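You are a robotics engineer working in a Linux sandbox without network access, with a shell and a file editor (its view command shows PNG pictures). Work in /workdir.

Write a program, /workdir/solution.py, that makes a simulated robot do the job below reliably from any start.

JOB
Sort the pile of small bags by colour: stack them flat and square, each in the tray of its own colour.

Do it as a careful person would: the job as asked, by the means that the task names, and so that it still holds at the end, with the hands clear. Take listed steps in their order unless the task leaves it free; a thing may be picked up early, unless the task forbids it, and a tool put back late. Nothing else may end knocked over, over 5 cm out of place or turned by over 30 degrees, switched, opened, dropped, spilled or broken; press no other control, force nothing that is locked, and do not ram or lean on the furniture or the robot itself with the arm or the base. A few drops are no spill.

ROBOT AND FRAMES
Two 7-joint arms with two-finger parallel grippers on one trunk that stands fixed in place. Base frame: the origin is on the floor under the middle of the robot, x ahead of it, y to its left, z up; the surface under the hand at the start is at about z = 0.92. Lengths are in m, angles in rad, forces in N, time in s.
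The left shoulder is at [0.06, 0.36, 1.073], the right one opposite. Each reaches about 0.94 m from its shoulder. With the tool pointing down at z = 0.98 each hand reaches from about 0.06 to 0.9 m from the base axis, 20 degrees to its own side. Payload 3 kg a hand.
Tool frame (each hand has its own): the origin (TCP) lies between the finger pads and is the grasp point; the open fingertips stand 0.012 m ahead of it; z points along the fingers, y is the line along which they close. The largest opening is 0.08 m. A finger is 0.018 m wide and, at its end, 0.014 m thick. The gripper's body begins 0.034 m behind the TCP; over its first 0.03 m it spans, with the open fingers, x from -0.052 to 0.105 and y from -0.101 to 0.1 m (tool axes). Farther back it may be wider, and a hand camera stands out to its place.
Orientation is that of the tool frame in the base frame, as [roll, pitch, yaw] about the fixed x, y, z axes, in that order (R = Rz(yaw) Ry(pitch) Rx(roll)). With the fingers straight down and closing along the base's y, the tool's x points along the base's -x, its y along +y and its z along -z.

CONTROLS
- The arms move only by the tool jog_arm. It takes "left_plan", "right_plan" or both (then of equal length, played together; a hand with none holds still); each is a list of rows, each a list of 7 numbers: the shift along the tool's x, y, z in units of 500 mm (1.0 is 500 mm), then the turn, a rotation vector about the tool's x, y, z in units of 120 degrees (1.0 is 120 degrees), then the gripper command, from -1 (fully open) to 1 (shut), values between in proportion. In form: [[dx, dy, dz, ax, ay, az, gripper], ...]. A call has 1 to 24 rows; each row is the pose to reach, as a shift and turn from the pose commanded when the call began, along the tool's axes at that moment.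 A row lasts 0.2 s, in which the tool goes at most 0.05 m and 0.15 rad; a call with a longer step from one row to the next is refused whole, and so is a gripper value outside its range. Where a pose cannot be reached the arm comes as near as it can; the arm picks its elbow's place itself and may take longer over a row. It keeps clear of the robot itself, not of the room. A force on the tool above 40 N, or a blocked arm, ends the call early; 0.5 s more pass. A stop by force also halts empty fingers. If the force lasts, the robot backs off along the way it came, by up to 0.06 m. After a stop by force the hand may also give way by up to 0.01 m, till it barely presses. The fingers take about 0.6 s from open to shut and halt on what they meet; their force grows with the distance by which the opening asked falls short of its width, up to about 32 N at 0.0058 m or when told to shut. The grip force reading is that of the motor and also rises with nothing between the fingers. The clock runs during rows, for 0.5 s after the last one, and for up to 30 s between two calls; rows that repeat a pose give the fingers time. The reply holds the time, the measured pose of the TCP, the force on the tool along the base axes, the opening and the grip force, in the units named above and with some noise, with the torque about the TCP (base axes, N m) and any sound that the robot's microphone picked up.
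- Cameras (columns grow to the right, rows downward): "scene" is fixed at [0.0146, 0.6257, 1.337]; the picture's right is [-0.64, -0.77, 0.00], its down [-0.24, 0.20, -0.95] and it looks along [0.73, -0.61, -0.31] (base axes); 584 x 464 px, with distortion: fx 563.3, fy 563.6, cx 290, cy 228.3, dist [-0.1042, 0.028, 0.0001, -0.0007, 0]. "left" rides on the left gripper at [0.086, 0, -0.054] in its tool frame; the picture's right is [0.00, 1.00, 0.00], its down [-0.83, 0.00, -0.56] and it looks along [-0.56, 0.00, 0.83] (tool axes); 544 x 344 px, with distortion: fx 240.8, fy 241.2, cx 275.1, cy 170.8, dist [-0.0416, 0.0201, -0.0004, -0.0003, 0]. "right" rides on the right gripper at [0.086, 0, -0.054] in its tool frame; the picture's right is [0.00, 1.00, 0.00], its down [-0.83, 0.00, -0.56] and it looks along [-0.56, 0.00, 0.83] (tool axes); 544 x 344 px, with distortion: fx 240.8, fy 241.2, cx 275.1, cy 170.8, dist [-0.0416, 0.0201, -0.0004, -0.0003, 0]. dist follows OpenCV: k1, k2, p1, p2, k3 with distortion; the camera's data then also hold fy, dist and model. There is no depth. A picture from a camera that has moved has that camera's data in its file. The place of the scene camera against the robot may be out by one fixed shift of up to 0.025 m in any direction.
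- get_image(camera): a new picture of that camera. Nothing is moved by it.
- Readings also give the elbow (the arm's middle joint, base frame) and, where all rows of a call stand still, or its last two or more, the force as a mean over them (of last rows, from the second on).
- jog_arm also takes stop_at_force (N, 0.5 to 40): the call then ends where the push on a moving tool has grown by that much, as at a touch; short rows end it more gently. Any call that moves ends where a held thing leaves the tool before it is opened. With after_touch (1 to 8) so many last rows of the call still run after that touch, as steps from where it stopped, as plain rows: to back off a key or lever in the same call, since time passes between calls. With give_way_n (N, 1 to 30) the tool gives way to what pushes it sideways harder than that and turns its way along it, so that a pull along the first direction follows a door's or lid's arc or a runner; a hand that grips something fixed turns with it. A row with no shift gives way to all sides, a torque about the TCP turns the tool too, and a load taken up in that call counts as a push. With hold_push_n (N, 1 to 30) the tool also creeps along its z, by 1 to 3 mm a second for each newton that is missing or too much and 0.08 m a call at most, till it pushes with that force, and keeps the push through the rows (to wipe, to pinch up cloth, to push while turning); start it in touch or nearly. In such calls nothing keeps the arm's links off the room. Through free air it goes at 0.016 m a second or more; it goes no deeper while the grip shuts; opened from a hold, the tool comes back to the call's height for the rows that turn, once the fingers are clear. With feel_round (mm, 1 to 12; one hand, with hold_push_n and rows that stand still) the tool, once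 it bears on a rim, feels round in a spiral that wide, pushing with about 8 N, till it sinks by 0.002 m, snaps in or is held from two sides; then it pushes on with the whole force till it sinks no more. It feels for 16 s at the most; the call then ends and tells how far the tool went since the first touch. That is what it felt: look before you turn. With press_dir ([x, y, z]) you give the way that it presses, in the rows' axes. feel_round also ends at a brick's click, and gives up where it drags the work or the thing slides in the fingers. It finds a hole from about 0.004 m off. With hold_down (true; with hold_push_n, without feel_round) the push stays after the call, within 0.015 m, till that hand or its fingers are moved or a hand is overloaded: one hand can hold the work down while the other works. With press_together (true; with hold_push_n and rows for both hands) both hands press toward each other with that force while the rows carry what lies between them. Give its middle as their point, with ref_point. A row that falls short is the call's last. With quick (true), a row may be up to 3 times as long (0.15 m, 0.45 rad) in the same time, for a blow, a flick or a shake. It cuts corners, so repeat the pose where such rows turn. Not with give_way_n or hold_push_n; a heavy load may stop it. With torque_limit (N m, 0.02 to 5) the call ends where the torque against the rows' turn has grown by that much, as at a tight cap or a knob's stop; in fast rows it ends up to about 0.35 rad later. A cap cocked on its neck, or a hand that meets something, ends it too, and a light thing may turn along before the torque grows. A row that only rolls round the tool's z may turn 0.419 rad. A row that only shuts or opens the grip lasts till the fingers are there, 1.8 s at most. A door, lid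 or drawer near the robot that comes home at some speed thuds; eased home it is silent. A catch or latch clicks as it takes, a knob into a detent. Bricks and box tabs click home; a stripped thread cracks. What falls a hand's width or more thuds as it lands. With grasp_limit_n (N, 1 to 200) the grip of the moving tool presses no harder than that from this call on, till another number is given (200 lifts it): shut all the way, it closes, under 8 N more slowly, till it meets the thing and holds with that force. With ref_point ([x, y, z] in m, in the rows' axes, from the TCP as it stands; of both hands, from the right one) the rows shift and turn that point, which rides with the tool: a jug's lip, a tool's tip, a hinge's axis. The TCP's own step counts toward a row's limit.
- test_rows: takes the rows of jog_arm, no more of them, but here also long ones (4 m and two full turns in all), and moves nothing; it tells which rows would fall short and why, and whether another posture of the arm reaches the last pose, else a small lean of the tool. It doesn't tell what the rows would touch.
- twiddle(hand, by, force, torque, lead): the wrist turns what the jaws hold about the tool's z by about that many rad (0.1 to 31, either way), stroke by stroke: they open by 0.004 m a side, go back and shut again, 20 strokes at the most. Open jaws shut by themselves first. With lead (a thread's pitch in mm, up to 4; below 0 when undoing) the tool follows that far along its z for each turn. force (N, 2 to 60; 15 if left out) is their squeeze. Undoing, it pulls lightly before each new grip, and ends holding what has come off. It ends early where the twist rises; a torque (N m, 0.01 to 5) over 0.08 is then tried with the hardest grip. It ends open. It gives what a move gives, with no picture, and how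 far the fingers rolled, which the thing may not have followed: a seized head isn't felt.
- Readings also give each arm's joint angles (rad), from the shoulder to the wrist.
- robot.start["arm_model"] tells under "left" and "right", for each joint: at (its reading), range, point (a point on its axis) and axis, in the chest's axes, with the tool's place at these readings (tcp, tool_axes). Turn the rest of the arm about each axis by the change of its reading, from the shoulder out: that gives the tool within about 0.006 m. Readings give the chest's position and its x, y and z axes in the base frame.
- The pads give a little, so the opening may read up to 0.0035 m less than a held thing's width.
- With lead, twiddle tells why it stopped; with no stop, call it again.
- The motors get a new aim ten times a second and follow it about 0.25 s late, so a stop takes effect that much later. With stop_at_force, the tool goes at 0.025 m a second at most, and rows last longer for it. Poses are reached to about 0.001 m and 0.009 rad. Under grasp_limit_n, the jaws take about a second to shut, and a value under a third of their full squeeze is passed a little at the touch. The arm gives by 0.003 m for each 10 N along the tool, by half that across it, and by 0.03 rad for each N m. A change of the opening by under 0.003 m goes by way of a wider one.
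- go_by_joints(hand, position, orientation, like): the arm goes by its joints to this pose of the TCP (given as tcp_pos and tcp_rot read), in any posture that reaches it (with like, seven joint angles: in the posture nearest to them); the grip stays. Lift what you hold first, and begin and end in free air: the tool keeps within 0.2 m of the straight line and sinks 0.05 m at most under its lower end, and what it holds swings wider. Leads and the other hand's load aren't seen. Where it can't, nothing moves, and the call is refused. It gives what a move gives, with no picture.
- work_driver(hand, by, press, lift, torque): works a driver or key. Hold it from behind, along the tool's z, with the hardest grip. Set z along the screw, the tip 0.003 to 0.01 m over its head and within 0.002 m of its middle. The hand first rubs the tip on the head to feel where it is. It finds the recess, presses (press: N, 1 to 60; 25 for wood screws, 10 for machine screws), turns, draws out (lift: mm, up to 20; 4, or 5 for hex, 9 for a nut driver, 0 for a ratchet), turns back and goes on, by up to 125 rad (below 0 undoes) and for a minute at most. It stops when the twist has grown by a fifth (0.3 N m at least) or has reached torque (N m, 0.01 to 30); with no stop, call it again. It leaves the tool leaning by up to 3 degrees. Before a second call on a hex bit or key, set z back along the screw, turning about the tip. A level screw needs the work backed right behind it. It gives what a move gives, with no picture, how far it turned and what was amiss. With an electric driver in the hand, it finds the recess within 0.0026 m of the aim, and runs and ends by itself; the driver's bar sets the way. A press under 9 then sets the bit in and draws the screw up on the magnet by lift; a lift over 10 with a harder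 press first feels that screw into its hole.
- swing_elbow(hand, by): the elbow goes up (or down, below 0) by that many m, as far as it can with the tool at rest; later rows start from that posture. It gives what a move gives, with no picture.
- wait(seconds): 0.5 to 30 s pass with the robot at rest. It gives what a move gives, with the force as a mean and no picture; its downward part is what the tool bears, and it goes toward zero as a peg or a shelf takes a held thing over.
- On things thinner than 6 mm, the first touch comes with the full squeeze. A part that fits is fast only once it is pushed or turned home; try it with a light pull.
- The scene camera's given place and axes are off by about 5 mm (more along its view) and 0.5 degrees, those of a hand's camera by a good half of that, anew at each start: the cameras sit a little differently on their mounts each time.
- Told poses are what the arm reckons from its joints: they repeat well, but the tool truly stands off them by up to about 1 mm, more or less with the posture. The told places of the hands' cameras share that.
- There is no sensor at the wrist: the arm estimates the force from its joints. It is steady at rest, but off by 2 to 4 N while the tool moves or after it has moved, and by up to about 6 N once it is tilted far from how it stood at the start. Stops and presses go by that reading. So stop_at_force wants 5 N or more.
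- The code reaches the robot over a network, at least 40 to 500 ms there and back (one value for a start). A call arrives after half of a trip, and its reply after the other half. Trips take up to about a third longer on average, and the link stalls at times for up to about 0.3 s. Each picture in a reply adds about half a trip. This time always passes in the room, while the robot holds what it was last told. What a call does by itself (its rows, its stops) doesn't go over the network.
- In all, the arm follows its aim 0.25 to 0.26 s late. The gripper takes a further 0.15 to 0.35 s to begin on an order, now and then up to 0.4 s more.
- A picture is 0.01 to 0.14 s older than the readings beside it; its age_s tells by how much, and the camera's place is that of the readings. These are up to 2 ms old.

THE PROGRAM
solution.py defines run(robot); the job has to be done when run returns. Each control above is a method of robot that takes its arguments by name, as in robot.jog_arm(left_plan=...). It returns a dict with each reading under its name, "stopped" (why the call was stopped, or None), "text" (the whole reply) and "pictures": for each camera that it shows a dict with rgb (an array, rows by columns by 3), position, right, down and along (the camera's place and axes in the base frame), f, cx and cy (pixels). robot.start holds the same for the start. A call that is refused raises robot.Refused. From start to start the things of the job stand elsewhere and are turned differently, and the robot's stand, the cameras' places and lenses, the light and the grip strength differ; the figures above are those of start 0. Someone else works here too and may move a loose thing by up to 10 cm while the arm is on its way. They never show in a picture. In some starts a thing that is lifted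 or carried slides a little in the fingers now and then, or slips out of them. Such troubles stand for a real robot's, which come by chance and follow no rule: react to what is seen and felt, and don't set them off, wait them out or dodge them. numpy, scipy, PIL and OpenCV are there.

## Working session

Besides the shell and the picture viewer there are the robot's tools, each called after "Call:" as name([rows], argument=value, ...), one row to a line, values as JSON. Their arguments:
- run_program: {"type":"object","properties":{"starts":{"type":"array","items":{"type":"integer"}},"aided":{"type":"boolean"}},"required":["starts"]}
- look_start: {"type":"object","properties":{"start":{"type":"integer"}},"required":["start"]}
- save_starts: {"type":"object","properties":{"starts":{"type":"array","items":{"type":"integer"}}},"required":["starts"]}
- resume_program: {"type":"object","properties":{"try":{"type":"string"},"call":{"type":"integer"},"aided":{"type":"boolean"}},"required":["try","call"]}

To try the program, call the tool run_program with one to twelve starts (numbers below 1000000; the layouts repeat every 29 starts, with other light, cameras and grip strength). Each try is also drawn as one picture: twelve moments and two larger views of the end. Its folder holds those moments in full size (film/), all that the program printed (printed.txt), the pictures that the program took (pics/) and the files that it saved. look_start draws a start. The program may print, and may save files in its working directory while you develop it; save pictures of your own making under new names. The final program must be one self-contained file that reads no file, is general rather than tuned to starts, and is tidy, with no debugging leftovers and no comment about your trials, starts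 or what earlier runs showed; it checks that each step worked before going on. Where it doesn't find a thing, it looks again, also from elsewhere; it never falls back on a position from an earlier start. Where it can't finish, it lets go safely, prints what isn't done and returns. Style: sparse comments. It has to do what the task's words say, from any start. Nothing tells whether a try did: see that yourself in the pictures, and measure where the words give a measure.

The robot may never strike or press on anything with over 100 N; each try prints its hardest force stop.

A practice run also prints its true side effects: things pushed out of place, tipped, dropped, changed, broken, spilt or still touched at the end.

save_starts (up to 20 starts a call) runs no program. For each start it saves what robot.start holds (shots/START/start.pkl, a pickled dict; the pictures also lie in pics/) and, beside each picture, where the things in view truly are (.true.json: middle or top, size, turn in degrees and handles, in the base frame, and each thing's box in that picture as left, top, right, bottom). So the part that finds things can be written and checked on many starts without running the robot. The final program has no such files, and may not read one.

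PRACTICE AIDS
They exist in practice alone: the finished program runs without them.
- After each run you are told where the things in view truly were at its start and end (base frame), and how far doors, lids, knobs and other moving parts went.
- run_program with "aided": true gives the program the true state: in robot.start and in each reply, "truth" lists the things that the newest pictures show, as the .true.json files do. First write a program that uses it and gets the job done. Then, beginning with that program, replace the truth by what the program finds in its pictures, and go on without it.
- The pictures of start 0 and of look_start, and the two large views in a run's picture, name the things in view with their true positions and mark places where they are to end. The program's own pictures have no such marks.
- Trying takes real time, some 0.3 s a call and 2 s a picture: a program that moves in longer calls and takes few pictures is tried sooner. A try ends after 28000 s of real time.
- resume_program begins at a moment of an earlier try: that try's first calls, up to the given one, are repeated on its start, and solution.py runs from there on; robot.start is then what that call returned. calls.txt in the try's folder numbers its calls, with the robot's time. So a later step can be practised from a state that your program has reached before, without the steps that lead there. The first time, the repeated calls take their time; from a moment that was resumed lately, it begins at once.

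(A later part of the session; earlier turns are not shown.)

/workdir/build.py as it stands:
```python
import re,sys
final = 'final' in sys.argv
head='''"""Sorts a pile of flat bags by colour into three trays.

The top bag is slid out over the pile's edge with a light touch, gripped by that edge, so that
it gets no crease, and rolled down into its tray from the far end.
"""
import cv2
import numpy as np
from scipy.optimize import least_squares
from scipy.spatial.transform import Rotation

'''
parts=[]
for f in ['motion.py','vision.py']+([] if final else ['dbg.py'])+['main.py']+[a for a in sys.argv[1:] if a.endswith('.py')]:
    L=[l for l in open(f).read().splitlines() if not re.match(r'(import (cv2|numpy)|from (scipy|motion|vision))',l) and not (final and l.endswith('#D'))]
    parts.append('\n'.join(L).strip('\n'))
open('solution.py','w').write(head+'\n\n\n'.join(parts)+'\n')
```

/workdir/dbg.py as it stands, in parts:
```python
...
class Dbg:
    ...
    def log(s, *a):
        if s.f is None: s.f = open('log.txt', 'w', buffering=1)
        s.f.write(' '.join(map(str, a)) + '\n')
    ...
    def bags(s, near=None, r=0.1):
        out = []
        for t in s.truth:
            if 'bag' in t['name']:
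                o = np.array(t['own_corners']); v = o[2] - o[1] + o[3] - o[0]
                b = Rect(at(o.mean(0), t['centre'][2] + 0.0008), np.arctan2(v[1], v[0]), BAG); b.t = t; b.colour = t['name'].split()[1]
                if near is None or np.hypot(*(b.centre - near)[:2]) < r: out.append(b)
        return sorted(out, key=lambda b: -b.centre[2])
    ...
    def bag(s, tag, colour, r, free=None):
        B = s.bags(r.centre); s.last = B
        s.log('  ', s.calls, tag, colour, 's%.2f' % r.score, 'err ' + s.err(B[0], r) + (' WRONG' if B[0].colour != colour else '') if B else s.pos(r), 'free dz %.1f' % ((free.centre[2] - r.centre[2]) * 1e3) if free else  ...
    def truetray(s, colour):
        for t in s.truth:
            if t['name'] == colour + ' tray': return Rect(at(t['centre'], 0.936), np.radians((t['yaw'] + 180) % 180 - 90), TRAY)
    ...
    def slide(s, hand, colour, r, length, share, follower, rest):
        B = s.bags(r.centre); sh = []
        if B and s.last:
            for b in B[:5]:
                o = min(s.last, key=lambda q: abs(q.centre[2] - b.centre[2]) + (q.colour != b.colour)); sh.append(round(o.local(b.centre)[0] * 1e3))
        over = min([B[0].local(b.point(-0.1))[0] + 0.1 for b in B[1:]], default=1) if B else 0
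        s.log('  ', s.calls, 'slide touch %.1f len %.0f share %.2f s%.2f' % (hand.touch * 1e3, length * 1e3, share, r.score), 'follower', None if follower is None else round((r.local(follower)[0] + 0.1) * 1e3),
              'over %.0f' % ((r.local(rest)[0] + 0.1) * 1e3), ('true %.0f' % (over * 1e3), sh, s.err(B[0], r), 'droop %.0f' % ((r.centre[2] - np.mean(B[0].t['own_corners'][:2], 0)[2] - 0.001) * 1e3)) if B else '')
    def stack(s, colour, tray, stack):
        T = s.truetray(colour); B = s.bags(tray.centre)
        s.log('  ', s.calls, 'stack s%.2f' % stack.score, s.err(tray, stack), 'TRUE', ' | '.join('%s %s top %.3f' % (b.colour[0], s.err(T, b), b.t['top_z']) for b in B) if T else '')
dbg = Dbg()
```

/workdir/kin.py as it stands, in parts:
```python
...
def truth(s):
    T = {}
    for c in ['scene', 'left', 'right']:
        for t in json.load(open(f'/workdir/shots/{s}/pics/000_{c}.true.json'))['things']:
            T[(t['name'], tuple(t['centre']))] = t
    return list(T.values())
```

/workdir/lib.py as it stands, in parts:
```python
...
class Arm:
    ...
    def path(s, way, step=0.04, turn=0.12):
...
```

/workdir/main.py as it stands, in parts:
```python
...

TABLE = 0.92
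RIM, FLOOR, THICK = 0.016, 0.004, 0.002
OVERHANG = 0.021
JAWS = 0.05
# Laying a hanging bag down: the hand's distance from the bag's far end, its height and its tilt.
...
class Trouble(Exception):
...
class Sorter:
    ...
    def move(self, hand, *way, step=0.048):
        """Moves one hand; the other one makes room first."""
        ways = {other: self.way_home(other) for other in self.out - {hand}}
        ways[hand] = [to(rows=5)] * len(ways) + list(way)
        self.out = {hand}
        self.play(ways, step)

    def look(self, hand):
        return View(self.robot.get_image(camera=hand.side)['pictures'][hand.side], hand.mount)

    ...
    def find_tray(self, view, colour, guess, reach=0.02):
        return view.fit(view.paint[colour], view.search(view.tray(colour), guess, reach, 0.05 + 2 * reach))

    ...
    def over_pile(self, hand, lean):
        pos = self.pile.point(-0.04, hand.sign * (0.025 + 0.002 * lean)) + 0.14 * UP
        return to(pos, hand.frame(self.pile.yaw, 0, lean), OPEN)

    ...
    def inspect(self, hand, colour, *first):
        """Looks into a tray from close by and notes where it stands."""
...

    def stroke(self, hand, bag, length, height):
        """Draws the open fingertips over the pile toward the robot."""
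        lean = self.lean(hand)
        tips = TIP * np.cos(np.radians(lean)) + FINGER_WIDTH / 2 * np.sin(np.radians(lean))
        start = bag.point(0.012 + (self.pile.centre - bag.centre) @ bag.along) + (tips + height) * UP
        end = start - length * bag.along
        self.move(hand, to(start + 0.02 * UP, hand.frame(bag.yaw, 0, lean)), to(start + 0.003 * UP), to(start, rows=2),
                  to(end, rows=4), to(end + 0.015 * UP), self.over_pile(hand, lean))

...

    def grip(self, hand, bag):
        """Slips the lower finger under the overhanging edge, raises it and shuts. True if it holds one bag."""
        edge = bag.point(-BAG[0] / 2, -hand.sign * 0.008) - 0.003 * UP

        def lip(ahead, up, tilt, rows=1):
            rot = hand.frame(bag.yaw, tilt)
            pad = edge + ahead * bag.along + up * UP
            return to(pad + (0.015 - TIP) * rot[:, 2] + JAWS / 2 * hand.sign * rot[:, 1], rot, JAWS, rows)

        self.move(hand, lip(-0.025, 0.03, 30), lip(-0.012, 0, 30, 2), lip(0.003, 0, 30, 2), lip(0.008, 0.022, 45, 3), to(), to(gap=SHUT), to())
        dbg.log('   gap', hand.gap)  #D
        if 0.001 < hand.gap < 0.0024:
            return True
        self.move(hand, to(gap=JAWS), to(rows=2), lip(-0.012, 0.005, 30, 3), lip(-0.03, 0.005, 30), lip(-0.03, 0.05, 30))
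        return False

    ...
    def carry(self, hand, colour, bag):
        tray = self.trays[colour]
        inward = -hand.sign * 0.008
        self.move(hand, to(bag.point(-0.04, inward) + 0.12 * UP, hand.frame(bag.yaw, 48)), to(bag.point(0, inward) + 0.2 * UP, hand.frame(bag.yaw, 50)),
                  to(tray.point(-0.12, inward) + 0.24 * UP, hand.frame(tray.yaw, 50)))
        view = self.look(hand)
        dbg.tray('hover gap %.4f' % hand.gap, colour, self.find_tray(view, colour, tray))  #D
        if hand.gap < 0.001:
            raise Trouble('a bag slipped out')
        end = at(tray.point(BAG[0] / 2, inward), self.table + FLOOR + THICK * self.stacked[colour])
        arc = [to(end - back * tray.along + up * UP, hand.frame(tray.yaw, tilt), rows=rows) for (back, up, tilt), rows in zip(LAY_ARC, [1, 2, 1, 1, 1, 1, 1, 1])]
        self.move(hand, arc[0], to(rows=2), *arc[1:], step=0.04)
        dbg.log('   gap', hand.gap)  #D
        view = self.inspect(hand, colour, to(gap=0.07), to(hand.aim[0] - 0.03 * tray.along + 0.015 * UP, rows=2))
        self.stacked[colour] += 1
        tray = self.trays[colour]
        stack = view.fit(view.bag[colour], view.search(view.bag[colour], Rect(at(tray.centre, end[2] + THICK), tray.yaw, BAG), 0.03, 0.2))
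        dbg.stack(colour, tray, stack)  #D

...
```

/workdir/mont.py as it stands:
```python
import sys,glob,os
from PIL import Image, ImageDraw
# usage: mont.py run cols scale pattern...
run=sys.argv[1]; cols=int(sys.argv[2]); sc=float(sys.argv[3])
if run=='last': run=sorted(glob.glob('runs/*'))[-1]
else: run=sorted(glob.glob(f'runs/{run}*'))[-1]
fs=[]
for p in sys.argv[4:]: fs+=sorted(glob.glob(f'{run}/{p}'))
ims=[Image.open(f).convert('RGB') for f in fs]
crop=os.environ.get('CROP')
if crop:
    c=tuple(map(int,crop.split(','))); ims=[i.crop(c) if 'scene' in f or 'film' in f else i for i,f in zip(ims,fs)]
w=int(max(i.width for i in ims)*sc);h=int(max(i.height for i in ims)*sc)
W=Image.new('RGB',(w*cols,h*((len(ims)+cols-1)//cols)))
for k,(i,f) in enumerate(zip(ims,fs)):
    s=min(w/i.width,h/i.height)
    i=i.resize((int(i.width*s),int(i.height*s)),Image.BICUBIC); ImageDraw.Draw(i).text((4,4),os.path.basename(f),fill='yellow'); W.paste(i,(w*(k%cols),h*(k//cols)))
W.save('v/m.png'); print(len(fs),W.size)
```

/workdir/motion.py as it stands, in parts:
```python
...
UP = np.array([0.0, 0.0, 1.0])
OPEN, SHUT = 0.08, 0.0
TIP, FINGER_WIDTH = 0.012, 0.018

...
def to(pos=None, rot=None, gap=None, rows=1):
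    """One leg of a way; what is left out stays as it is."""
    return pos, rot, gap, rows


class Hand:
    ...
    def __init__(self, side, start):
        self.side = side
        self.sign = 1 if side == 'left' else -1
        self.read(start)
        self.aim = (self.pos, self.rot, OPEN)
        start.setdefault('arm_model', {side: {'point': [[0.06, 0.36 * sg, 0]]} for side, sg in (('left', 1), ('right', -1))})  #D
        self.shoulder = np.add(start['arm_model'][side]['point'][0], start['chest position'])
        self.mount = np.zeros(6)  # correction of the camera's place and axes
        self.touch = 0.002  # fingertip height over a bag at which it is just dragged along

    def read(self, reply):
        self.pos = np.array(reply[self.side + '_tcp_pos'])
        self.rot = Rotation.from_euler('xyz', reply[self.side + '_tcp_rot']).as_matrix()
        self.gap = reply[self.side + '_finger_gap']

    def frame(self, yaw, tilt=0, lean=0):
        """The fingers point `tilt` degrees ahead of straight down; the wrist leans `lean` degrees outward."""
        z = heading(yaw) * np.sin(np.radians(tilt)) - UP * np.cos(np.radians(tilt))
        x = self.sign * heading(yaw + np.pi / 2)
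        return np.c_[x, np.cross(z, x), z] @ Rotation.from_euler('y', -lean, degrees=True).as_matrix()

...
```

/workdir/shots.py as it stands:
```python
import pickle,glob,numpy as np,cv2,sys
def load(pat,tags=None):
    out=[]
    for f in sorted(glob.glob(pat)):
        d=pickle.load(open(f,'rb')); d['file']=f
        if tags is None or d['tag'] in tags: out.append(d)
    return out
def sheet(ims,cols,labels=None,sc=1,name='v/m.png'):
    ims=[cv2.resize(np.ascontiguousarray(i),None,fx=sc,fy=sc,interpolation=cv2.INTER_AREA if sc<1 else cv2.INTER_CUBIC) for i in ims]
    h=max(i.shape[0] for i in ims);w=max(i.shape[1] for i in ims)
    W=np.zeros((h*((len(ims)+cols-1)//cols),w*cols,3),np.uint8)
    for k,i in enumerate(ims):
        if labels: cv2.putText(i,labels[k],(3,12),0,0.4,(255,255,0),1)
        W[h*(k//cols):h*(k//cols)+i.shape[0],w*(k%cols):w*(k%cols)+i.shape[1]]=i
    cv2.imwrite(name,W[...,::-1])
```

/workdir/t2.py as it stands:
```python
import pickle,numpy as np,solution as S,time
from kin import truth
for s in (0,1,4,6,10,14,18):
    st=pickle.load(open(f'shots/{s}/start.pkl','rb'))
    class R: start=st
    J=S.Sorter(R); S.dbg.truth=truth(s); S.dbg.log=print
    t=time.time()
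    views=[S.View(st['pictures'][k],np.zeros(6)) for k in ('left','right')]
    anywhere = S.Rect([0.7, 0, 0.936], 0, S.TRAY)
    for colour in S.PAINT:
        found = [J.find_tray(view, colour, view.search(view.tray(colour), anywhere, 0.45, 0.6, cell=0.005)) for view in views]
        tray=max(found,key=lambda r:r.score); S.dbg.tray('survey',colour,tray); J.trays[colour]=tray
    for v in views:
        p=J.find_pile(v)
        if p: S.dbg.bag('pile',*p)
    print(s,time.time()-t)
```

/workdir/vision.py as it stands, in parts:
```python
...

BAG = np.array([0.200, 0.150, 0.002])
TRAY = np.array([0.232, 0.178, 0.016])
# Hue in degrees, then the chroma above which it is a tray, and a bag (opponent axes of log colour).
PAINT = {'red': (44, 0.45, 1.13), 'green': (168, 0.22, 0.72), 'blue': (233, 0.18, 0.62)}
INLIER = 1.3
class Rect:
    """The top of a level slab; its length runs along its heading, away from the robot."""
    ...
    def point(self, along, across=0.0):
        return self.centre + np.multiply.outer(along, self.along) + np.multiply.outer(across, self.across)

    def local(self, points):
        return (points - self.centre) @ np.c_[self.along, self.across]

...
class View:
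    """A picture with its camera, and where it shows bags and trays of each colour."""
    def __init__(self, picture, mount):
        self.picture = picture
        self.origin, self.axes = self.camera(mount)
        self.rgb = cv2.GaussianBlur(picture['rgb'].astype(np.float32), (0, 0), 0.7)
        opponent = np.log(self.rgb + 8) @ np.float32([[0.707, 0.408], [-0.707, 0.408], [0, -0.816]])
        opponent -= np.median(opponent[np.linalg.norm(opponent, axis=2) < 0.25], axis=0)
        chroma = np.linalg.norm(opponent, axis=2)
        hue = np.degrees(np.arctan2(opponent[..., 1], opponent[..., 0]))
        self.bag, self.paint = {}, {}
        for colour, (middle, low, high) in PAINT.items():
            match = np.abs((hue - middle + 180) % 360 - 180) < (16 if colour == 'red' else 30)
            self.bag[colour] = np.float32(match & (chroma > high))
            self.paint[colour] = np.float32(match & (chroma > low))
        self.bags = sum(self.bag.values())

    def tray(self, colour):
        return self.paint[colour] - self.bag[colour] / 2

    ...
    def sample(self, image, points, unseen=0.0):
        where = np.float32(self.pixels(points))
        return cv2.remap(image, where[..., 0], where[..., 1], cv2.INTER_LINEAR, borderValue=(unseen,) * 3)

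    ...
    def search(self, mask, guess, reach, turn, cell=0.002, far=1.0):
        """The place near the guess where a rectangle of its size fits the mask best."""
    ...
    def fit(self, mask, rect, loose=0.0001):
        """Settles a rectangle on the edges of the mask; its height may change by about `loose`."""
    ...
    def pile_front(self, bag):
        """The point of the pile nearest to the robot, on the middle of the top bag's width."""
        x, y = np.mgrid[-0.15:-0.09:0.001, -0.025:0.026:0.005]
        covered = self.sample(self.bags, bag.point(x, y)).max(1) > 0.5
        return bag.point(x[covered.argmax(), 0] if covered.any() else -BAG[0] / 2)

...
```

```bash
cd /workdir; cat runs/014_start27/log.txt | cut -c1-200; ls runs/014_start27/pics | grep png | tail -20 | tr '\n' ' '; python3 mont.py 014 4 0.6 'pics/1[2-5]*_left.png'
```

```text
closed g 0.060 depth 0.0030 gap 0.060 g near 7 far -3 yaw 0.2 top 0.960 | r near 1 far 0 yaw 0.1 top 0.954 | b near 0 far 0 yaw 0.0 top 0.951
  tilted gap 0.060 g near -8 far -8 yaw -0.8 top 0.956 | r near 0 far 0 yaw 0.0 top 0.953 | b near 0 far 0 yaw 0.0 top 0.951
  lifted gap 0.080 g near -10 far -9 yaw -0.7 top 0.955 | r near 0 far 0 yaw 0.0 top 0.953 | b near 0 far 0 yaw 0.0 top 0.951
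closed g 0.050 depth 0.0030 gap 0.049 g near 0 far -14 yaw -0.1 top 0.966 | r near 0 far 0 yaw 0.0 top 0.954 | b near 0 far 0 yaw 0.0 top 0.951
  tilted gap 0.049 g near -21 far -21 yaw -1.6 top 0.956 | r near -1 far -1 yaw 0.0 top 0.953 | b near -1 far -1 yaw 0.0 top 0.951
  lifted gap 0.080 g near -25 far -24 yaw -1.3 top 0.955 | r near -1 far -2 yaw -0.1 top 0.953 | b near -1 far -1 yaw 0.0 top 0.951
closed g 0.050 depth 0.0015 gap 0.049 g near -18 far -28 yaw -1.2 top 0.965 | r near -1 far -2 yaw -0.1 top 0.953 | b near -1 far -1 yaw 0.0 top 0.951
  tilted gap 0.049 g near -19 far -31 yaw -0.8 top 0.973 | r near -1 far -0 yaw 0.1 top 0.953 | b near 0 far -0 yaw 0.2 top 0.951
  lifted gap 0.080 g near -42 far -42 yaw -1.8 top 0.955 | r near -1 far -0 yaw 0.2 top 0.953 | b near -1 far -0 yaw 0.2 top 0.951
closed g 0.040 depth 0.0030 gap 0.040 g near -23 far -34 yaw -1.2 top 0.966 | r near -1 far -0 yaw 0.2 top 0.953 | b near 0 far -0 yaw 0.2 top 0.951
  tilted gap 0.039 g near -23 far -32 yaw -0.9 top 0.971 | r near -0 far -0 yaw 0.0 top 0.953 | b near -0 far -0 yaw 0.1 top 0.951
  lifted gap 0.079 g near -44 far -44 yaw -1.4 top 0.955 | r near -0 far -0 yaw 0.0 top 0.953 | b near -0 far -0 yaw 0.1 top 0.951
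closed g 0.030 depth 0.0030 gap 0.029 g near -20 far -32 yaw -0.9 top 0.972 | r near -0 far -0 yaw 0.0 top 0.954 | b near 0 far -0 yaw 0.2 top 0.951
  tilted gap 0.029 g near -18 far -32 yaw -1.3 top 0.979 | r near -0 far -1 yaw -0.1 top 0.953 | b near -0 far -0 yaw 0.1 top 0.951
  lifted gap 0.080 g near -44 far -44 yaw -3.4 top 0.959 | r near -0 far -0 yaw 0.0 top 0.953 | b near -0 far -0 yaw 0.1 top 0.951
end gap 0.080 g near -44 far -44 yaw -3.4 top 0.959 | r near -0 far -0 yaw 0.0 top 0.953 | b near -0 far -0 yaw 0.1 top 0.951
150_left.png 151_left.png 154_left.png 156_left.png 158_left.png 160_left.png 163_left.png 165_left.png 167_left.png 169_left.png 171_left.png 174_left.png 176_left.png 178_left.png 180_left.png 182_left.png 184_left.png 187_left.png 5 (1304, 412)
```

```bash
cd /workdir && ls runs/014_start27/pics/*.png | tail -19 | xargs -n1 basename | tr '\n' ' '; python3 - <<'E'
from shots import *
fs=sorted(glob.glob('runs/014_start27/pics/*_left.png'))[-16:]
fs=[fs[i] for i in (0,1,3,4,6,7,9,10,12,13,14,15)]
sheet([cv2.imread(f)[...,::-1] for f in fs],4,[f[-12:] for f in fs],0.62)
E
```

```text
150_left.png 151_left.png 154_left.png 156_left.png 158_left.png 160_left.png 163_left.png 165_left.png 167_left.png 169_left.png 171_left.png 174_left.png 176_left.png 178_left.png 180_left.png 182_left.png 184_left.png 187_left.png 
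```

View /workdir/v/m.png

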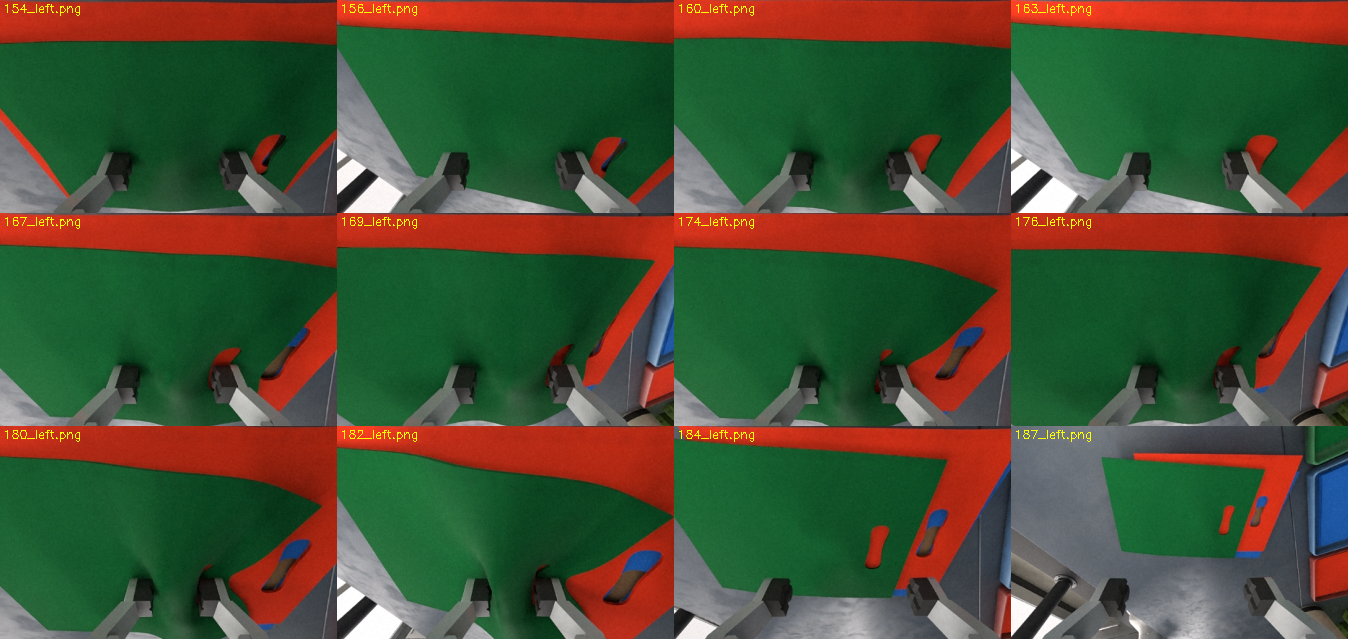

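```bash
cd /workdir && cat >> shots.py <<'E'
import json
def pic(run,n):
    f=[f for f in glob.glob(f'/workdir/runs/{run}/pics/{n:03d}_*.png')][0]
    d={k:np.array(v) if isinstance(v,list) else v for k,v in json.load(open(f[:-4]+'.json')).items()}; d['rgb']=cv2.imread(f)[...,::-1].copy(); return d
def classes(v):
    o=np.zeros(v.rgb.shape,np.uint8)
    for k,c in enumerate(('red','green','blue')): o[...,k]+=(v.paint[c]*110+v.bag[c]*145).astype(np.uint8)
    return o
E
ls runs/013_start1/pics/*.png | xargs -n1 basename | tr '\n' ' '; grep hover runs/013_start*/log.txt | grep blue | cut -c1-120
```

```text
000_left.png 000_right.png 000_scene.png 002_left.png 003_right.png 006_left.png 008_left.png 011_left.png 013_left.png 016_right.png 018_right.png 020_right.png 023_right.png 025_right.png 027_right.png 030_right.png 032_right.png 035_right.png 039_right.png 043_right.png 045_right.png 048_left.png 050_left.png 053_left.png 057_left.png 061_left.png 063_left.png 066_right.png 068_right.png 072_right.png 076_right.png 078_right.png 081_right.png 085_right.png 089_right.png 091_right.png 094_left.png 096_left.png 099_left.png 102_left.png 106_left.png 108_left.png 111_right.png 113_right.png 117_right.png 121_right.png 123_right.png 125_right.png 129_right.png 133_right.png 135_right.png 137_right.png 139_right.png 143_right.png 146_right.png 149_right.png 151_left.png 153_left.png 156_left.png 158_left.png 161_left.png 165_left.png 167_left.png 169_right.png 171_right.png 174_right.png 176_right.png 178_right.png 180_right.png 183_right.png 185_right.png 187_right.png 189_right.png 192_right.png 194_right.png 196_right.png runs/013_start1/log.txt:   59 hover gap 0.0020 blue s0.15 err [-25.3 -16.9 -0.3] -13.0 
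runs/013_start1/log.txt:   105 hover gap 0.0020 blue s0.11 err [-14.3 0.9 -0.6] 0.7 
runs/013_start1/log.txt:   117 hover gap 0.0020 blue s0.13 err [-24.1 -0.3 -0.9] -0.1 
runs/013_start14/log.txt:   55 hover gap 0.0019 blue s0.15 err [-23.0 -1.0 -0.2] 0.2 
runs/013_start14/log.txt:   105 hover gap 0.0019 blue s0.28 err [-0.7 -1.7 -0.5] -0.1 
runs/013_start14/log.txt:   117 hover gap 0.0019 blue s0.18 err [-21.3 -2.2 -0.6] 0.3 
runs/013_start27/log.txt:   55 hover gap 0.0018 blue s0.32 err [-0.2 0.7 -0.1] -0.1 
runs/013_start27/log.txt:   105 hover gap 0.0018 blue s0.32 err [0.1 1.1 -0.3] -0.1 
runs/013_start27/log.txt:   117 hover gap 0.0018 blue s0.33 err [-0.1 1.1 -0.5] -0.0 
```

```bash
cd /workdir && cat >> shots.py <<'E'
def shot(run,n):
    """picture and truth of the get_image that the log numbers n"""
    recs=[r for r in map(json.loads,open(f'/workdir/runs/{run}/truth.jsonl')) if 'cam' in r]
    fs=[f for f in sorted(glob.glob(f'/workdir/runs/{run}/pics/*.png')) if '/000_' not in f][-len(recs):]
    k=[r['n'] for r in recs].index(n); f=fs[k]
    d={k:np.array(v) if isinstance(v,list) else v for k,v in json.load(open(f[:-4]+'.json')).items()}; d['rgb']=cv2.imread(f)[...,::-1].copy()
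    return d,recs[k]['truth']
E
python3 - <<'E'
from shots import *
from vision import *
ims=[]
for run,n in (('013_start1',59),('013_start1',105),('013_start14',55),('013_start27',55),('013_start1',33),('013_start1',47)):
    p,_=shot(run,n); ims+=[p['rgb'],classes(View(p,np.zeros(6)))]
sheet(ims,4,None,0.62)
E
```

```text
(no output)
```

View /workdir/v/m.png

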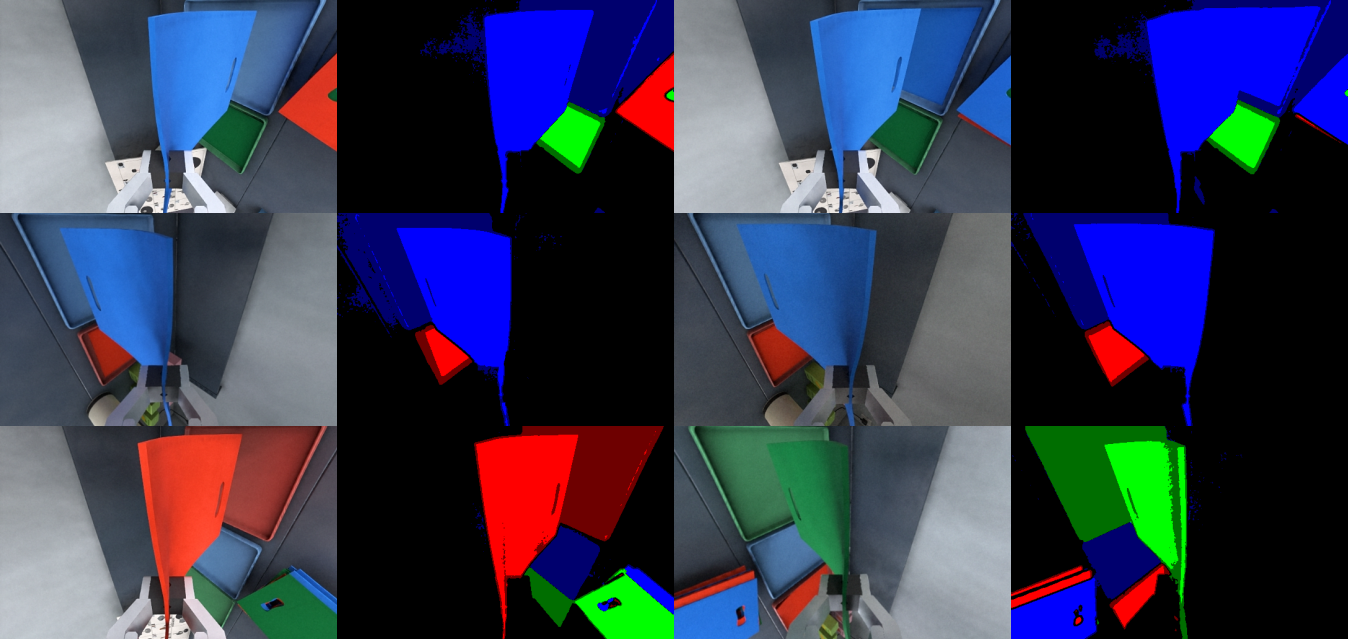

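```bash
cd /workdir && python3 - <<'E'
s=open('vision.py').read()
s=s.replace('''        opponent -= np.median(opponent[np.linalg.norm(opponent, axis=2) < 0.25], axis=0)
''','''        x, y = np.mgrid[0.3:0.95:0.01, -0.5:0.5:0.01]
        table = self.sample(opponent, np.dstack([x, y, np.full_like(x, TABLE)]), 9.0).reshape(-1, 2)
        grey = table[np.linalg.norm(table, axis=1) < 0.3]
        opponent -= np.median(grey, axis=0) if len(grey) > 20 else 0
''')
s=s.replace("BAG = np.array(","TABLE = 0.92\nBAG = np.array(",1).replace("(233, 0.18, 0.62)","(233, 0.16, 0.6)")
open('vision.py','w').write(s)
s=open('motion.py').read()
s=s.replace("        self.touch = 0.002  # fingertip height over a bag at which it is just dragged along\n","        self.press = 0.001  # how far under a bag's seen edge the fingertips are sent to get a hold on it\n")
open('motion.py','w').write(s)
s=open('main.py').read()
s=s.replace("TABLE = 0.92\n","")
a=s.index("    def stroke(");b=s.index("    def grip(")
s=s[:a]+'''    def inch(self, hand, bag, length):
        """Arches the top bag between the fingertips, then lifts the near one, so that it springs toward the robot.

        The two fingers push against each other, so the bags below stay where they are.
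        """
        lean = self.lean(hand)
        level, tipped = hand.frame(bag.yaw, 0, lean), hand.frame(bag.yaw, -12, lean)
        tips = TIP * np.cos(np.radians(lean)) + FINGER_WIDTH / 2 * np.sin(np.radians(lean))
        strokes = int(np.ceil(length / STROKE))
        gap = OPEN - 2 * length / strokes
        way = []
        for done in np.arange(strokes) * length / strokes:
            middle = bag.point(0.006 - done) - hand.press * UP
            tcp, pivot = middle + tips * UP, middle + (gap / 2 + FINGER_THICKNESS) * bag.along
            raised = pivot + tipped @ level.T @ (tcp - pivot)
            way += [to(tcp + 0.012 * UP, level, OPEN, 2), to(tcp + 0.004 * UP), to(tcp), to(), to(gap=gap), to(raised, tipped, rows=2), to(), to(raised + 0.016 * UP)]
        self.move(hand, *way, self.over_pile(hand, lean))

    def slide_out(self, hand, before, colour, bag):
        """Works the top bag toward the robot till its edge stands clear of the others."""
        rest = before.pile_front(bag)
        for _ in range(6):
            length = np.clip(OVERHANG + 0.005 - bag.local(rest)[0] - BAG[0] / 2, 0.008, 2 * STROKE)
            self.inch(hand, bag, length)
            view = self.look(hand)
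            guess = Rect(bag.point(-length / 2), bag.yaw, BAG)
            moved = view.fit(view.bag[colour], view.search(view.bag[colour], guess, 0.024, 0.15, far=0))
            share = -bag.local(moved.centre)[0] / length
            follower = view.follower(before, moved)
            dbg.slide(hand, colour, moved, length, share, follower, rest)  #D
            if moved.score < 0.4:
                return None
            if follower is not None:
                rest = min(rest, follower, key=lambda point: point @ bag.along)
            if share < 0.6:
                hand.press = min(hand.press + 0.001, 0.006)
            bag = moved
            if bag.local(rest)[0] + BAG[0] / 2 > OVERHANG:
                return bag
        raise Trouble('the top bag would not slide off the others')

'''+s[b:]
s=s.replace("OVERHANG = 0.021\n","OVERHANG, STROKE = 0.021, 0.016\n")
s=s.replace("- 0.003 * UP\n\n        def lip","- 0.001 * UP\n\n        def lip")
s=s.replace('''        view = self.inspect(hand, colour, to(gap=0.07), to(hand.aim[0] - 0.03 * tray.along + 0.015 * UP, rows=2))
''','''        self.look(hand); dbg.ends('laid', colour)  #D
        self.move(hand, to(gap=OPEN))  #D
        self.look(hand); dbg.ends('opened', colour)  #D
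        view = self.inspect(hand, colour, to(gap=OPEN), to(hand.aim[0] - 0.03 * tray.along + 0.012 * UP, rows=2))
''')
open('main.py','w').write(s)
s=open('motion.py').read()
s=s.replace("TIP, FINGER_WIDTH = 0.012, 0.018","TIP, FINGER_WIDTH, FINGER_THICKNESS = 0.012, 0.018, 0.014")
open('motion.py','w').write(s)
s=open('dbg.py').read()
s=s.replace("'slide touch %.1f len %.0f share %.2f s%.2f' % (hand.touch * 1e3","'slide press %.1f len %.0f share %.2f s%.2f' % (hand.press * 1e3")
s=s.replace("'droop %.0f' % ((r.centre[2] - np.mean(B[0].t['own_corners'][:2], 0)[2] - 0.001) * 1e3))","'droop %.0f top %.0f' % ((B[0].t['own_corners'][2][2] - np.mean(B[0].t['own_corners'][:2], 0)[2]) * 1e3, (B[0].t['top_z'] - B[0].t['own_corners'][2][2]) * 1e3))")
s=s.replace("    def stack(s,","""    def ends(s, tag, colour):
        T = s.truetray(colour); B = s.bags(T.centre) if T else []
        if B: s.log('  ', s.calls, tag, [(np.r_[T.local(np.array(q)), q[2] - 0.924] * 1e3).round().astype(int).tolist() for q in B[0].t['own_corners']])
    def stack(s,""")
open('dbg.py','w').write(s)
E
python3 build.py && python3 t2.py | head -8 && python3 - <<'E'
import sys; sys.path.insert(0,'/workdir')
from shots import *
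import solution as S
S.dbg.log=print
for run,n in (('013_start1',59),('013_start1',105),('013_start1',117),('013_start14',55),('013_start14',105),('013_start14',117),('013_start27',55)):
    p,t=shot(run,n); S.dbg.truth=t; v=S.View(p,np.zeros(6))
    S.dbg.tray('hover','blue',S.Sorter.find_tray(None,v,'blue',S.dbg.truetray('blue')))
E
```

```text
   1 survey red s0.98 err [3.1 -2.6 0.1] -0.0 
   1 survey green s0.64 err [3.1 -4.2 0.0] 0.4 
   1 survey blue s0.50 err [2.5 -3.2 -0.0] 0.3 
   1 pile red s0.93 err [2.7 -4.6 -0.9] 0.5 
0 0.9822041988372803
   1 survey red s0.41 err [-15.4 -1.7 0.1] 0.2 
   1 survey green s0.38 err [-15.0 -2.1 0.0] -0.2 
   1 survey blue s0.49 err [6.0 -2.3 0.0] -1.0 
   1 hover blue s0.24 err [0.1 1.1 0.0] 0.0 
   1 hover blue s0.34 err [-0.0 1.1 0.0] 0.2 
   1 hover blue s0.34 err [0.1 0.7 0.0] 0.1 
   1 hover blue s0.29 err [-6.3 -1.3 -0.0] -0.0 
   1 hover blue s0.30 err [-6.4 -1.3 -0.0] 0.0 
   1 hover blue s0.34 err [-6.3 -2.1 -0.0] -0.1 
   1 hover blue s0.30 err [-0.9 -0.0 0.0] -0.1 
```

Call:
run_program(starts=[0,25,18], aided=true)

```text
start 0: the program crashed; ended at 47 s after 25 calls; force stops 0; side effects: none; picture: runs/015_start0/film.png
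truly, at the start (base frame, m): small blue bag middle [0.587, 0.222, 0.951], its own corners [[0.458, 0.253, 0.95], [0.512, 0.113, 0.95], [0.698, 0.184, 0.95], [0.645, 0.325, 0.95]], 100% lying open; small blue bag middle [0.583, 0.231, 0.957], its own corners [[0.454, 0.264, 0.957], [0.506, 0.123, 0.956], [0.693, 0.192, 0.956], [0.642, 0.333, 0.956]], 100% lying open; small blue bag middle [0.586, 0.219, 0.959], its own corners [[0.46, 0.26, 0.959], [0.502, 0.116, 0.958], [0.694, 0.172, 0.958], [0.652, 0.316, 0.958]], 100% lying open; small blue bag middle [0.588, 0.221, 0.967], its own corners [[0.461, 0.26, 0.967], [0.506, 0.117, 0.966], [0.697, 0.176, 0.966], [0.652, 0.319, 0.966]], 100% lying open; small red bag middle [0.58, 0.233, 0.953], its own corners [[0.449, 0.257, 0.952], [0.511, 0.12, 0.952], [0.693, 0.202, 0.952], [0.632, 0.339, 0.952]], 100% lying open; small red bag middle [0.585, 0.231, 0.961], its own corners [[0.457, 0.264, 0.961], [0.508, 0.123, 0.96], [0.696, 0.192, 0.96], [0.644, 0.333, 0.96]], 100% lying open; small red bag middle [0.583, 0.233, 0.965], its own corners [[0.455, 0.267, 0.964], [0.506, 0.125, 0.965], [0.694, 0.193, 0.964], [0.643, 0.334, 0.964]], 100% lying open; small red bag middle [0.586, 0.219, 0.971], its own corners [[0.46, 0.262, 0.971], [0.501, 0.117, 0.971], [0.694, 0.172, 0.97], [0.653, 0.316, 0.97]], 100% lying open; small green bag middle [0.584, 0.222, 0.955], its own corners [[0.453, 0.245, 0.954], [0.515, 0.108, 0.954], [0.697, 0.191, 0.954], [0.635, 0.328, 0.954]], 100% lying open; small green bag middle [0.588, 0.22, 0.963], its own corners [[0.457, 0.242, 0.963], [0.52, 0.106, 0.962], [0.702, 0.19, 0.962], [0.639, 0.326, 0.962]], 100% lying open; small green bag middle [0.587, 0.231, 0.969], its own corners [[0.461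, 0.272, 0.969], [0.503, 0.128, 0.969], [0.695, 0.184, 0.968], [0.653, 0.328, 0.968]], 100% lying open; blue tray middle [0.827, 0.076, 0.928], turned -90.0 degrees; red tray middle [0.827, -0.111, 0.928], turned -90.0 degrees; green tray middle [0.827, 0.263, 0.928], turned -90.0 degrees; flask cup middle [0.7, -0.28, 1.152], turned -70.0 degrees; vacuum flask middle [0.7, -0.28, 1.046], turned -70.0 degrees
truly, at the end (base frame, m): small blue bag middle [0.587, 0.222, 0.951], its own corners [[0.458, 0.253, 0.95], [0.512, 0.113, 0.95], [0.698, 0.184, 0.95], [0.645, 0.325, 0.95]], 100% lying open; small blue bag middle [0.583, 0.231, 0.957], its own corners [[0.454, 0.264, 0.957], [0.506, 0.123, 0.956], [0.693, 0.192, 0.956], [0.642, 0.333, 0.956]], 100% lying open; small blue bag middle [0.586, 0.219, 0.959], its own corners [[0.46, 0.26, 0.959], [0.502, 0.116, 0.958], [0.694, 0.172, 0.958], [0.652, 0.316, 0.958]], 100% lying open; small blue bag middle [0.588, 0.221, 0.967], its own corners [[0.461, 0.26, 0.967], [0.506, 0.117, 0.967], [0.697, 0.176, 0.966], [0.652, 0.319, 0.966]], 100% lying open; small red bag middle [0.58, 0.233, 0.953], its own corners [[0.449, 0.257, 0.952], [0.511, 0.12, 0.952], [0.693, 0.202, 0.952], [0.632, 0.339, 0.952]], 100% lying open; small red bag middle [0.585, 0.231, 0.961], its own corners [[0.457, 0.264, 0.961], [0.508, 0.123, 0.961], [0.696, 0.192, 0.96], [0.644, 0.333, 0.96]], 100% lying open; small red bag middle [0.583, 0.233, 0.965], its own corners [[0.455, 0.267, 0.964], [0.506, 0.125, 0.965], [0.694, 0.193, 0.964], [0.643, 0.334, 0.964]], 100% lying open; small red bag middle [0.593, 0.221, 0.971], its own corners [[0.467, 0.262, 0.971], [0.509, 0.118, 0.971], [0.701, 0.174, 0.97], [0.659, 0.318, 0.97]], 100% lying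 open; small green bag middle [0.584, 0.222, 0.955], its own corners [[0.453, 0.245, 0.954], [0.515, 0.108, 0.954], [0.697, 0.191, 0.954], [0.635, 0.328, 0.954]], 100% lying open; small green bag middle [0.588, 0.22, 0.963], its own corners [[0.457, 0.242, 0.963], [0.52, 0.106, 0.962], [0.702, 0.19, 0.962], [0.639, 0.326, 0.962]], 100% lying open; small green bag middle [0.587, 0.231, 0.969], its own corners [[0.461, 0.272, 0.969], [0.503, 0.128, 0.969], [0.695, 0.184, 0.968], [0.653, 0.328, 0.968]], 100% lying open; blue tray middle [0.827, 0.076, 0.928], turned -90.0 degrees; red tray middle [0.827, -0.111, 0.928], turned -90.0 degrees; green tray middle [0.827, 0.263, 0.928], turned -90.0 degrees; flat brown box middle [0.577, 0.223, 0.935], turned -70.0 degrees; orange battery middle [0.614, 0.455, 0.952], turned -90.0 degrees
truly, parts that move: stationery drawer slides from 0 (shut) to 250 (open) mm: 0 at the start, 0 to 0 on the way, 0 at the end
Not done: an arm was stopped on its way
Traceback (most recent call last):
  File "solution.py", line 612, in run
    sorter.withdraw()
    ~~~~~~~~~~~~~~~^^
  File "solution.py", line 601, in withdraw
    self.play({hand: [to(gap=OPEN), to(hand.aim[0] + 0.03 * UP)] + self.way_home(hand)})
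    ~~~~~~~~~^^^^^^^^^^^^^^^^^^^^^^^^^^^^^^^^^^^^^^^^^^^^^^^^^^^^^^^^^^^^^^^^^^^^^^^^^^^
  File "solution.py", line 377, in play
    raise Trouble('an arm was stopped on its way')
<run_path>.Trouble: an arm was stopped on its way

start 25: the program ran to its end; ended at 315 s after 169 calls; force stops 0; side effects: none; picture: runs/015_start25/film.png
truly, at the start (base frame, m): small blue bag middle [0.546, 0.017, 0.951], its own corners [[0.414, 0.013, 0.95], [0.502, -0.108, 0.95], [0.664, 0.01, 0.95], [0.575, 0.131, 0.95]], 100% lying open; small blue bag middle [0.54, 0.025, 0.957], its own corners [[0.407, 0.023, 0.957], [0.494, -0.1, 0.956], [0.657, 0.016, 0.956], [0.57, 0.138, 0.956]], 100% lying open; small blue bag middle [0.546, 0.014, 0.959], its own corners [[0.414, 0.02, 0.959], [0.492, -0.108, 0.958], [0.663, -0.003, 0.958], [0.584, 0.125, 0.958]], 100% lying open; small blue bag middle [0.548, 0.016, 0.967], its own corners [[0.415, 0.021, 0.967], [0.496, -0.106, 0.966], [0.664, 0.002, 0.966], [0.584, 0.128, 0.966]], 100% lying open; small red bag middle [0.536, 0.026, 0.953], its own corners [[0.404, 0.014, 0.952], [0.5, -0.101, 0.952], [0.654, 0.026, 0.952], [0.559, 0.141, 0.952]], 100% lying open; small red bag middle [0.542, 0.025, 0.961], its own corners [[0.409, 0.023, 0.961], [0.496, -0.099, 0.96], [0.659, 0.016, 0.96], [0.573, 0.139, 0.96]], 100% lying open; small red bag middle [0.54, 0.027, 0.965], its own corners [[0.407, 0.025, 0.964], [0.493, -0.097, 0.965], [0.657, 0.017, 0.964], [0.571, 0.14, 0.964]], 100% lying open; small red bag middle [0.546, 0.014, 0.971], its own corners [[0.414, 0.022, 0.971], [0.491, -0.106, 0.971], [0.662, -0.003, 0.97], [0.585, 0.125, 0.97]], 100% lying open; small green bag middle [0.543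, 0.016, 0.955], its own corners [[0.411, 0.004, 0.954], [0.507, -0.112, 0.954], [0.661, 0.016, 0.954], [0.565, 0.132, 0.954]], 100% lying open; small green bag middle [0.548, 0.016, 0.963], its own corners [[0.416, 0.003, 0.963], [0.512, -0.112, 0.962], [0.665, 0.016, 0.962], [0.569, 0.131, 0.962]], 100% lying open; small green bag middle [0.544, 0.026, 0.969], its own corners [[0.411, 0.033, 0.969], [0.489, -0.095, 0.969], [0.66, 0.009, 0.968], [0.582, 0.137, 0.968]], 100% lying open; blue tray middle [0.827, 0.026, 0.928], turned -90.0 degrees; red tray middle [0.826, -0.171, 0.928], turned -91.0 degrees; green tray middle [0.827, 0.213, 0.928], turned -90.0 degrees; flask cup middle [0.7, -0.33, 1.152], turned -70.0 degrees; vacuum flask middle [0.7, -0.33, 1.046], turned -70.0 degrees
truly, at the end (base frame, m): small blue bag middle [0.559, 0.024, 0.951], its own corners [[0.427, 0.019, 0.951], [0.517, -0.101, 0.951], [0.677, 0.018, 0.95], [0.587, 0.138, 0.95]], 100% lying open; small blue bag middle [0.835, 0.025, 0.929], its own corners [[0.727, 0.101, 0.929], [0.725, -0.049, 0.929], [0.925, -0.052, 0.929], [0.927, 0.098, 0.929]], 100% lying open; small blue bag middle [0.836, 0.026, 0.927], its own corners [[0.726, 0.101, 0.927], [0.726, -0.049, 0.927], [0.926, -0.049, 0.927], [0.926, 0.101, 0.927]], 100% lying open; small blue bag middle [0.835, 0.026, 0.925], its own corners [[0.726, 0.1, 0.925], [0.726, -0.05, 0.925], [0.926, -0.049, 0.925], [0.926, 0.101, 0.925]], 100% lying open; small red bag middle [0.545, 0.028, 0.953], its own corners [[0.413, 0.012, 0.953], [0.512, -0.101, 0.953], [0.662, 0.032, 0.952], [0.563, 0.144, 0.952]], 100% lying open; small red bag middle [0.833, -0.171, 0.929], its own corners [[0.724, -0.095, 0.929], [0.723, -0.245, 0.929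], [0.923, -0.247, 0.929], [0.924, -0.097, 0.929]], 100% lying open; small red bag middle [0.834, -0.172, 0.927], its own corners [[0.725, -0.095, 0.927], [0.724, -0.245, 0.927], [0.924, -0.248, 0.927], [0.925, -0.098, 0.927]], 100% lying open; small red bag middle [0.835, -0.171, 0.925], its own corners [[0.726, -0.096, 0.925], [0.726, -0.246, 0.925], [0.926, -0.246, 0.925], [0.926, -0.096, 0.925]], 100% lying open; small green bag middle [0.836, 0.212, 0.929], its own corners [[0.727, 0.288, 0.929], [0.726, 0.138, 0.929], [0.926, 0.137, 0.929], [0.927, 0.287, 0.929]], 100% lying open; small green bag middle [0.836, 0.212, 0.927], its own corners [[0.726, 0.287, 0.927], [0.727, 0.137, 0.927], [0.927, 0.138, 0.927], [0.926, 0.288, 0.927]], 100% lying open; small green bag middle [0.835, 0.215, 0.925], its own corners [[0.726, 0.29, 0.925], [0.725, 0.14, 0.925], [0.925, 0.139, 0.925], [0.925, 0.289, 0.925]], 100% lying open; blue tray middle [0.827, 0.026, 0.928], turned -90.0 degrees; red tray middle [0.826, -0.171, 0.928], turned -91.0 degrees; green tray middle [0.827, 0.213, 0.928], turned -90.0 degrees; flask cup middle [0.7, -0.33, 1.152], turned -70.0 degrees; red memory card middle [0.564, 0.405, 0.944], turned -90.0 degrees
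Not done: an arm was stopped on its way

start 18: the program ran to its end; ended at 24 s after 16 calls; force stops 0; side effects: none; picture: runs/015_start18/film.png
truly, at the start (base frame, m): small blue bag middle [0.548, 0.22, 0.951], its own corners [[0.468, 0.326, 0.95], [0.421, 0.183, 0.95], [0.611, 0.12, 0.95], [0.658, 0.263, 0.95]], 100% lying open; small blue bag middle [0.55, 0.23, 0.957], its own corners [[0.472, 0.336, 0.957], [0.422, 0.195, 0.956], [0.611, 0.129, 0.956], [0.66, 0.271, 0.956]], 100% lying open; small blue bag middle [0.545, 0.218, 0.959], its own corners [[0.474, 0.33, 0.959], [0.415, 0.191, 0.958], [0.6, 0.114, 0.958], [0.658, 0.252, 0.958]], 100% lying open; small blue bag middle [0.548, 0.218, 0.967], its own corners [[0.475, 0.329, 0.967], [0.419, 0.19, 0.966], [0.604, 0.115, 0.966], [0.66, 0.254, 0.966]], 100% lying open; small red bag middle [0.55, 0.233, 0.953], its own corners [[0.463, 0.334, 0.952], [0.425, 0.189, 0.952], [0.618, 0.137, 0.952], [0.657, 0.282, 0.952]], 100% lying open; small red bag middle [0.552, 0.228, 0.961], its own corners [[0.474, 0.335, 0.961], [0.424, 0.193, 0.96], [0.613, 0.128, 0.96], [0.663, 0.269, 0.96]], 100% lying open; small red bag middle [0.552, 0.231, 0.965], its own corners [[0.474, 0.338, 0.964], [0.424, 0.196, 0.965], [0.613, 0.13, 0.964], [0.663, 0.271, 0.964]], 100% lying open; small red bag middle [0.546, 0.219, 0.971], its own corners [[0.475, 0.331, 0.971], [0.415, 0.193, 0.971], [0.599, 0.114, 0.97], [0.659, 0.251, 0.97]], 100% lying open; small green bag middle [0.546, 0.222, 0.955], its own corners [[0.459, 0.322, 0.954], [0.421, 0.177, 0.954], [0.614, 0.126, 0.954], [0.652, 0.271, 0.954]], 100% lying open; small green bag middle [0.548, 0.218, 0.963], its own corners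 [[0.46, 0.318, 0.963], [0.423, 0.173, 0.962], [0.617, 0.123, 0.962], [0.654, 0.268, 0.962]], 100% lying open; small green bag middle [0.554, 0.227, 0.969], its own corners [[0.482, 0.339, 0.969], [0.424, 0.201, 0.969], [0.608, 0.123, 0.968], [0.666, 0.261, 0.968]], 100% lying open; blue tray middle [0.827, 0.126, 0.928], turned -90.0 degrees; red tray middle [0.828, -0.074, 0.928], turned -91.0 degrees; green tray middle [0.827, 0.313, 0.928], turned -90.0 degrees; flask cup middle [0.7, -0.23, 1.152], turned -70.0 degrees; orange battery middle [0.614, 0.505, 0.952], turned -90.0 degrees
truly, at the end (base frame, m): small blue bag middle [0.55, 0.23, 0.957], its own corners [[0.472, 0.336, 0.957], [0.422, 0.195, 0.956], [0.611, 0.129, 0.956], [0.66, 0.271, 0.956]], 100% lying open; small blue bag middle [0.545, 0.218, 0.959], its own corners [[0.474, 0.33, 0.959], [0.415, 0.191, 0.958], [0.6, 0.114, 0.958], [0.658, 0.252, 0.958]], 100% lying open; small blue bag middle [0.548, 0.218, 0.967], its own corners [[0.475, 0.329, 0.967], [0.419, 0.19, 0.966], [0.604, 0.115, 0.966], [0.66, 0.254, 0.966]], 100% lying open; small red bag middle [0.55, 0.233, 0.953], its own corners [[0.463, 0.334, 0.952], [0.425, 0.189, 0.952], [0.618, 0.137, 0.952], [0.657, 0.282, 0.952]], 100% lying open; small red bag middle [0.552, 0.228, 0.961], its own corners [[0.474, 0.335, 0.961], [0.424, 0.193, 0.96], [0.613, 0.128, 0.96], [0.663, 0.269, 0.96]], 100% lying open; small red bag middle [0.552, 0.231, 0.965], its own corners [[0.474, 0.338, 0.964], [0.424, 0.196, 0.965], [0.613, 0.13, 0.964], [0.663, 0.271, 0.964]], 100% lying open; small red bag middle [0.546, 0.219, 0.971], its own corners [[0.475, 0.331, 0.971], [0.415, 0.193, 0.971], [0.599, 0.114, 0.97], [0.659, 0.251, 0.97]], 100%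 lying open; small green bag middle [0.546, 0.222, 0.955], its own corners [[0.459, 0.322, 0.954], [0.421, 0.177, 0.954], [0.614, 0.126, 0.954], [0.652, 0.271, 0.954]], 100% lying open; small green bag middle [0.548, 0.218, 0.963], its own corners [[0.46, 0.318, 0.963], [0.423, 0.173, 0.962], [0.617, 0.123, 0.962], [0.654, 0.268, 0.962]], 100% lying open; small green bag middle [0.554, 0.227, 0.969], its own corners [[0.482, 0.339, 0.969], [0.424, 0.201, 0.969], [0.608, 0.123, 0.968], [0.666, 0.261, 0.968]], 100% lying open; blue tray middle [0.827, 0.126, 0.928], turned -90.0 degrees; red tray middle [0.828, -0.074, 0.928], turned -91.0 degrees; green tray middle [0.827, 0.313, 0.928], turned -90.0 degrees; red memory card middle [0.564, 0.505, 0.944], turned -90.0 degrees; orange battery middle [0.614, 0.505, 0.952], turned -90.0 degrees; blue parts block middle [0.59, 0.505, 0.93], turned -90.0 degrees
Not done: the green tray could not be made out
```

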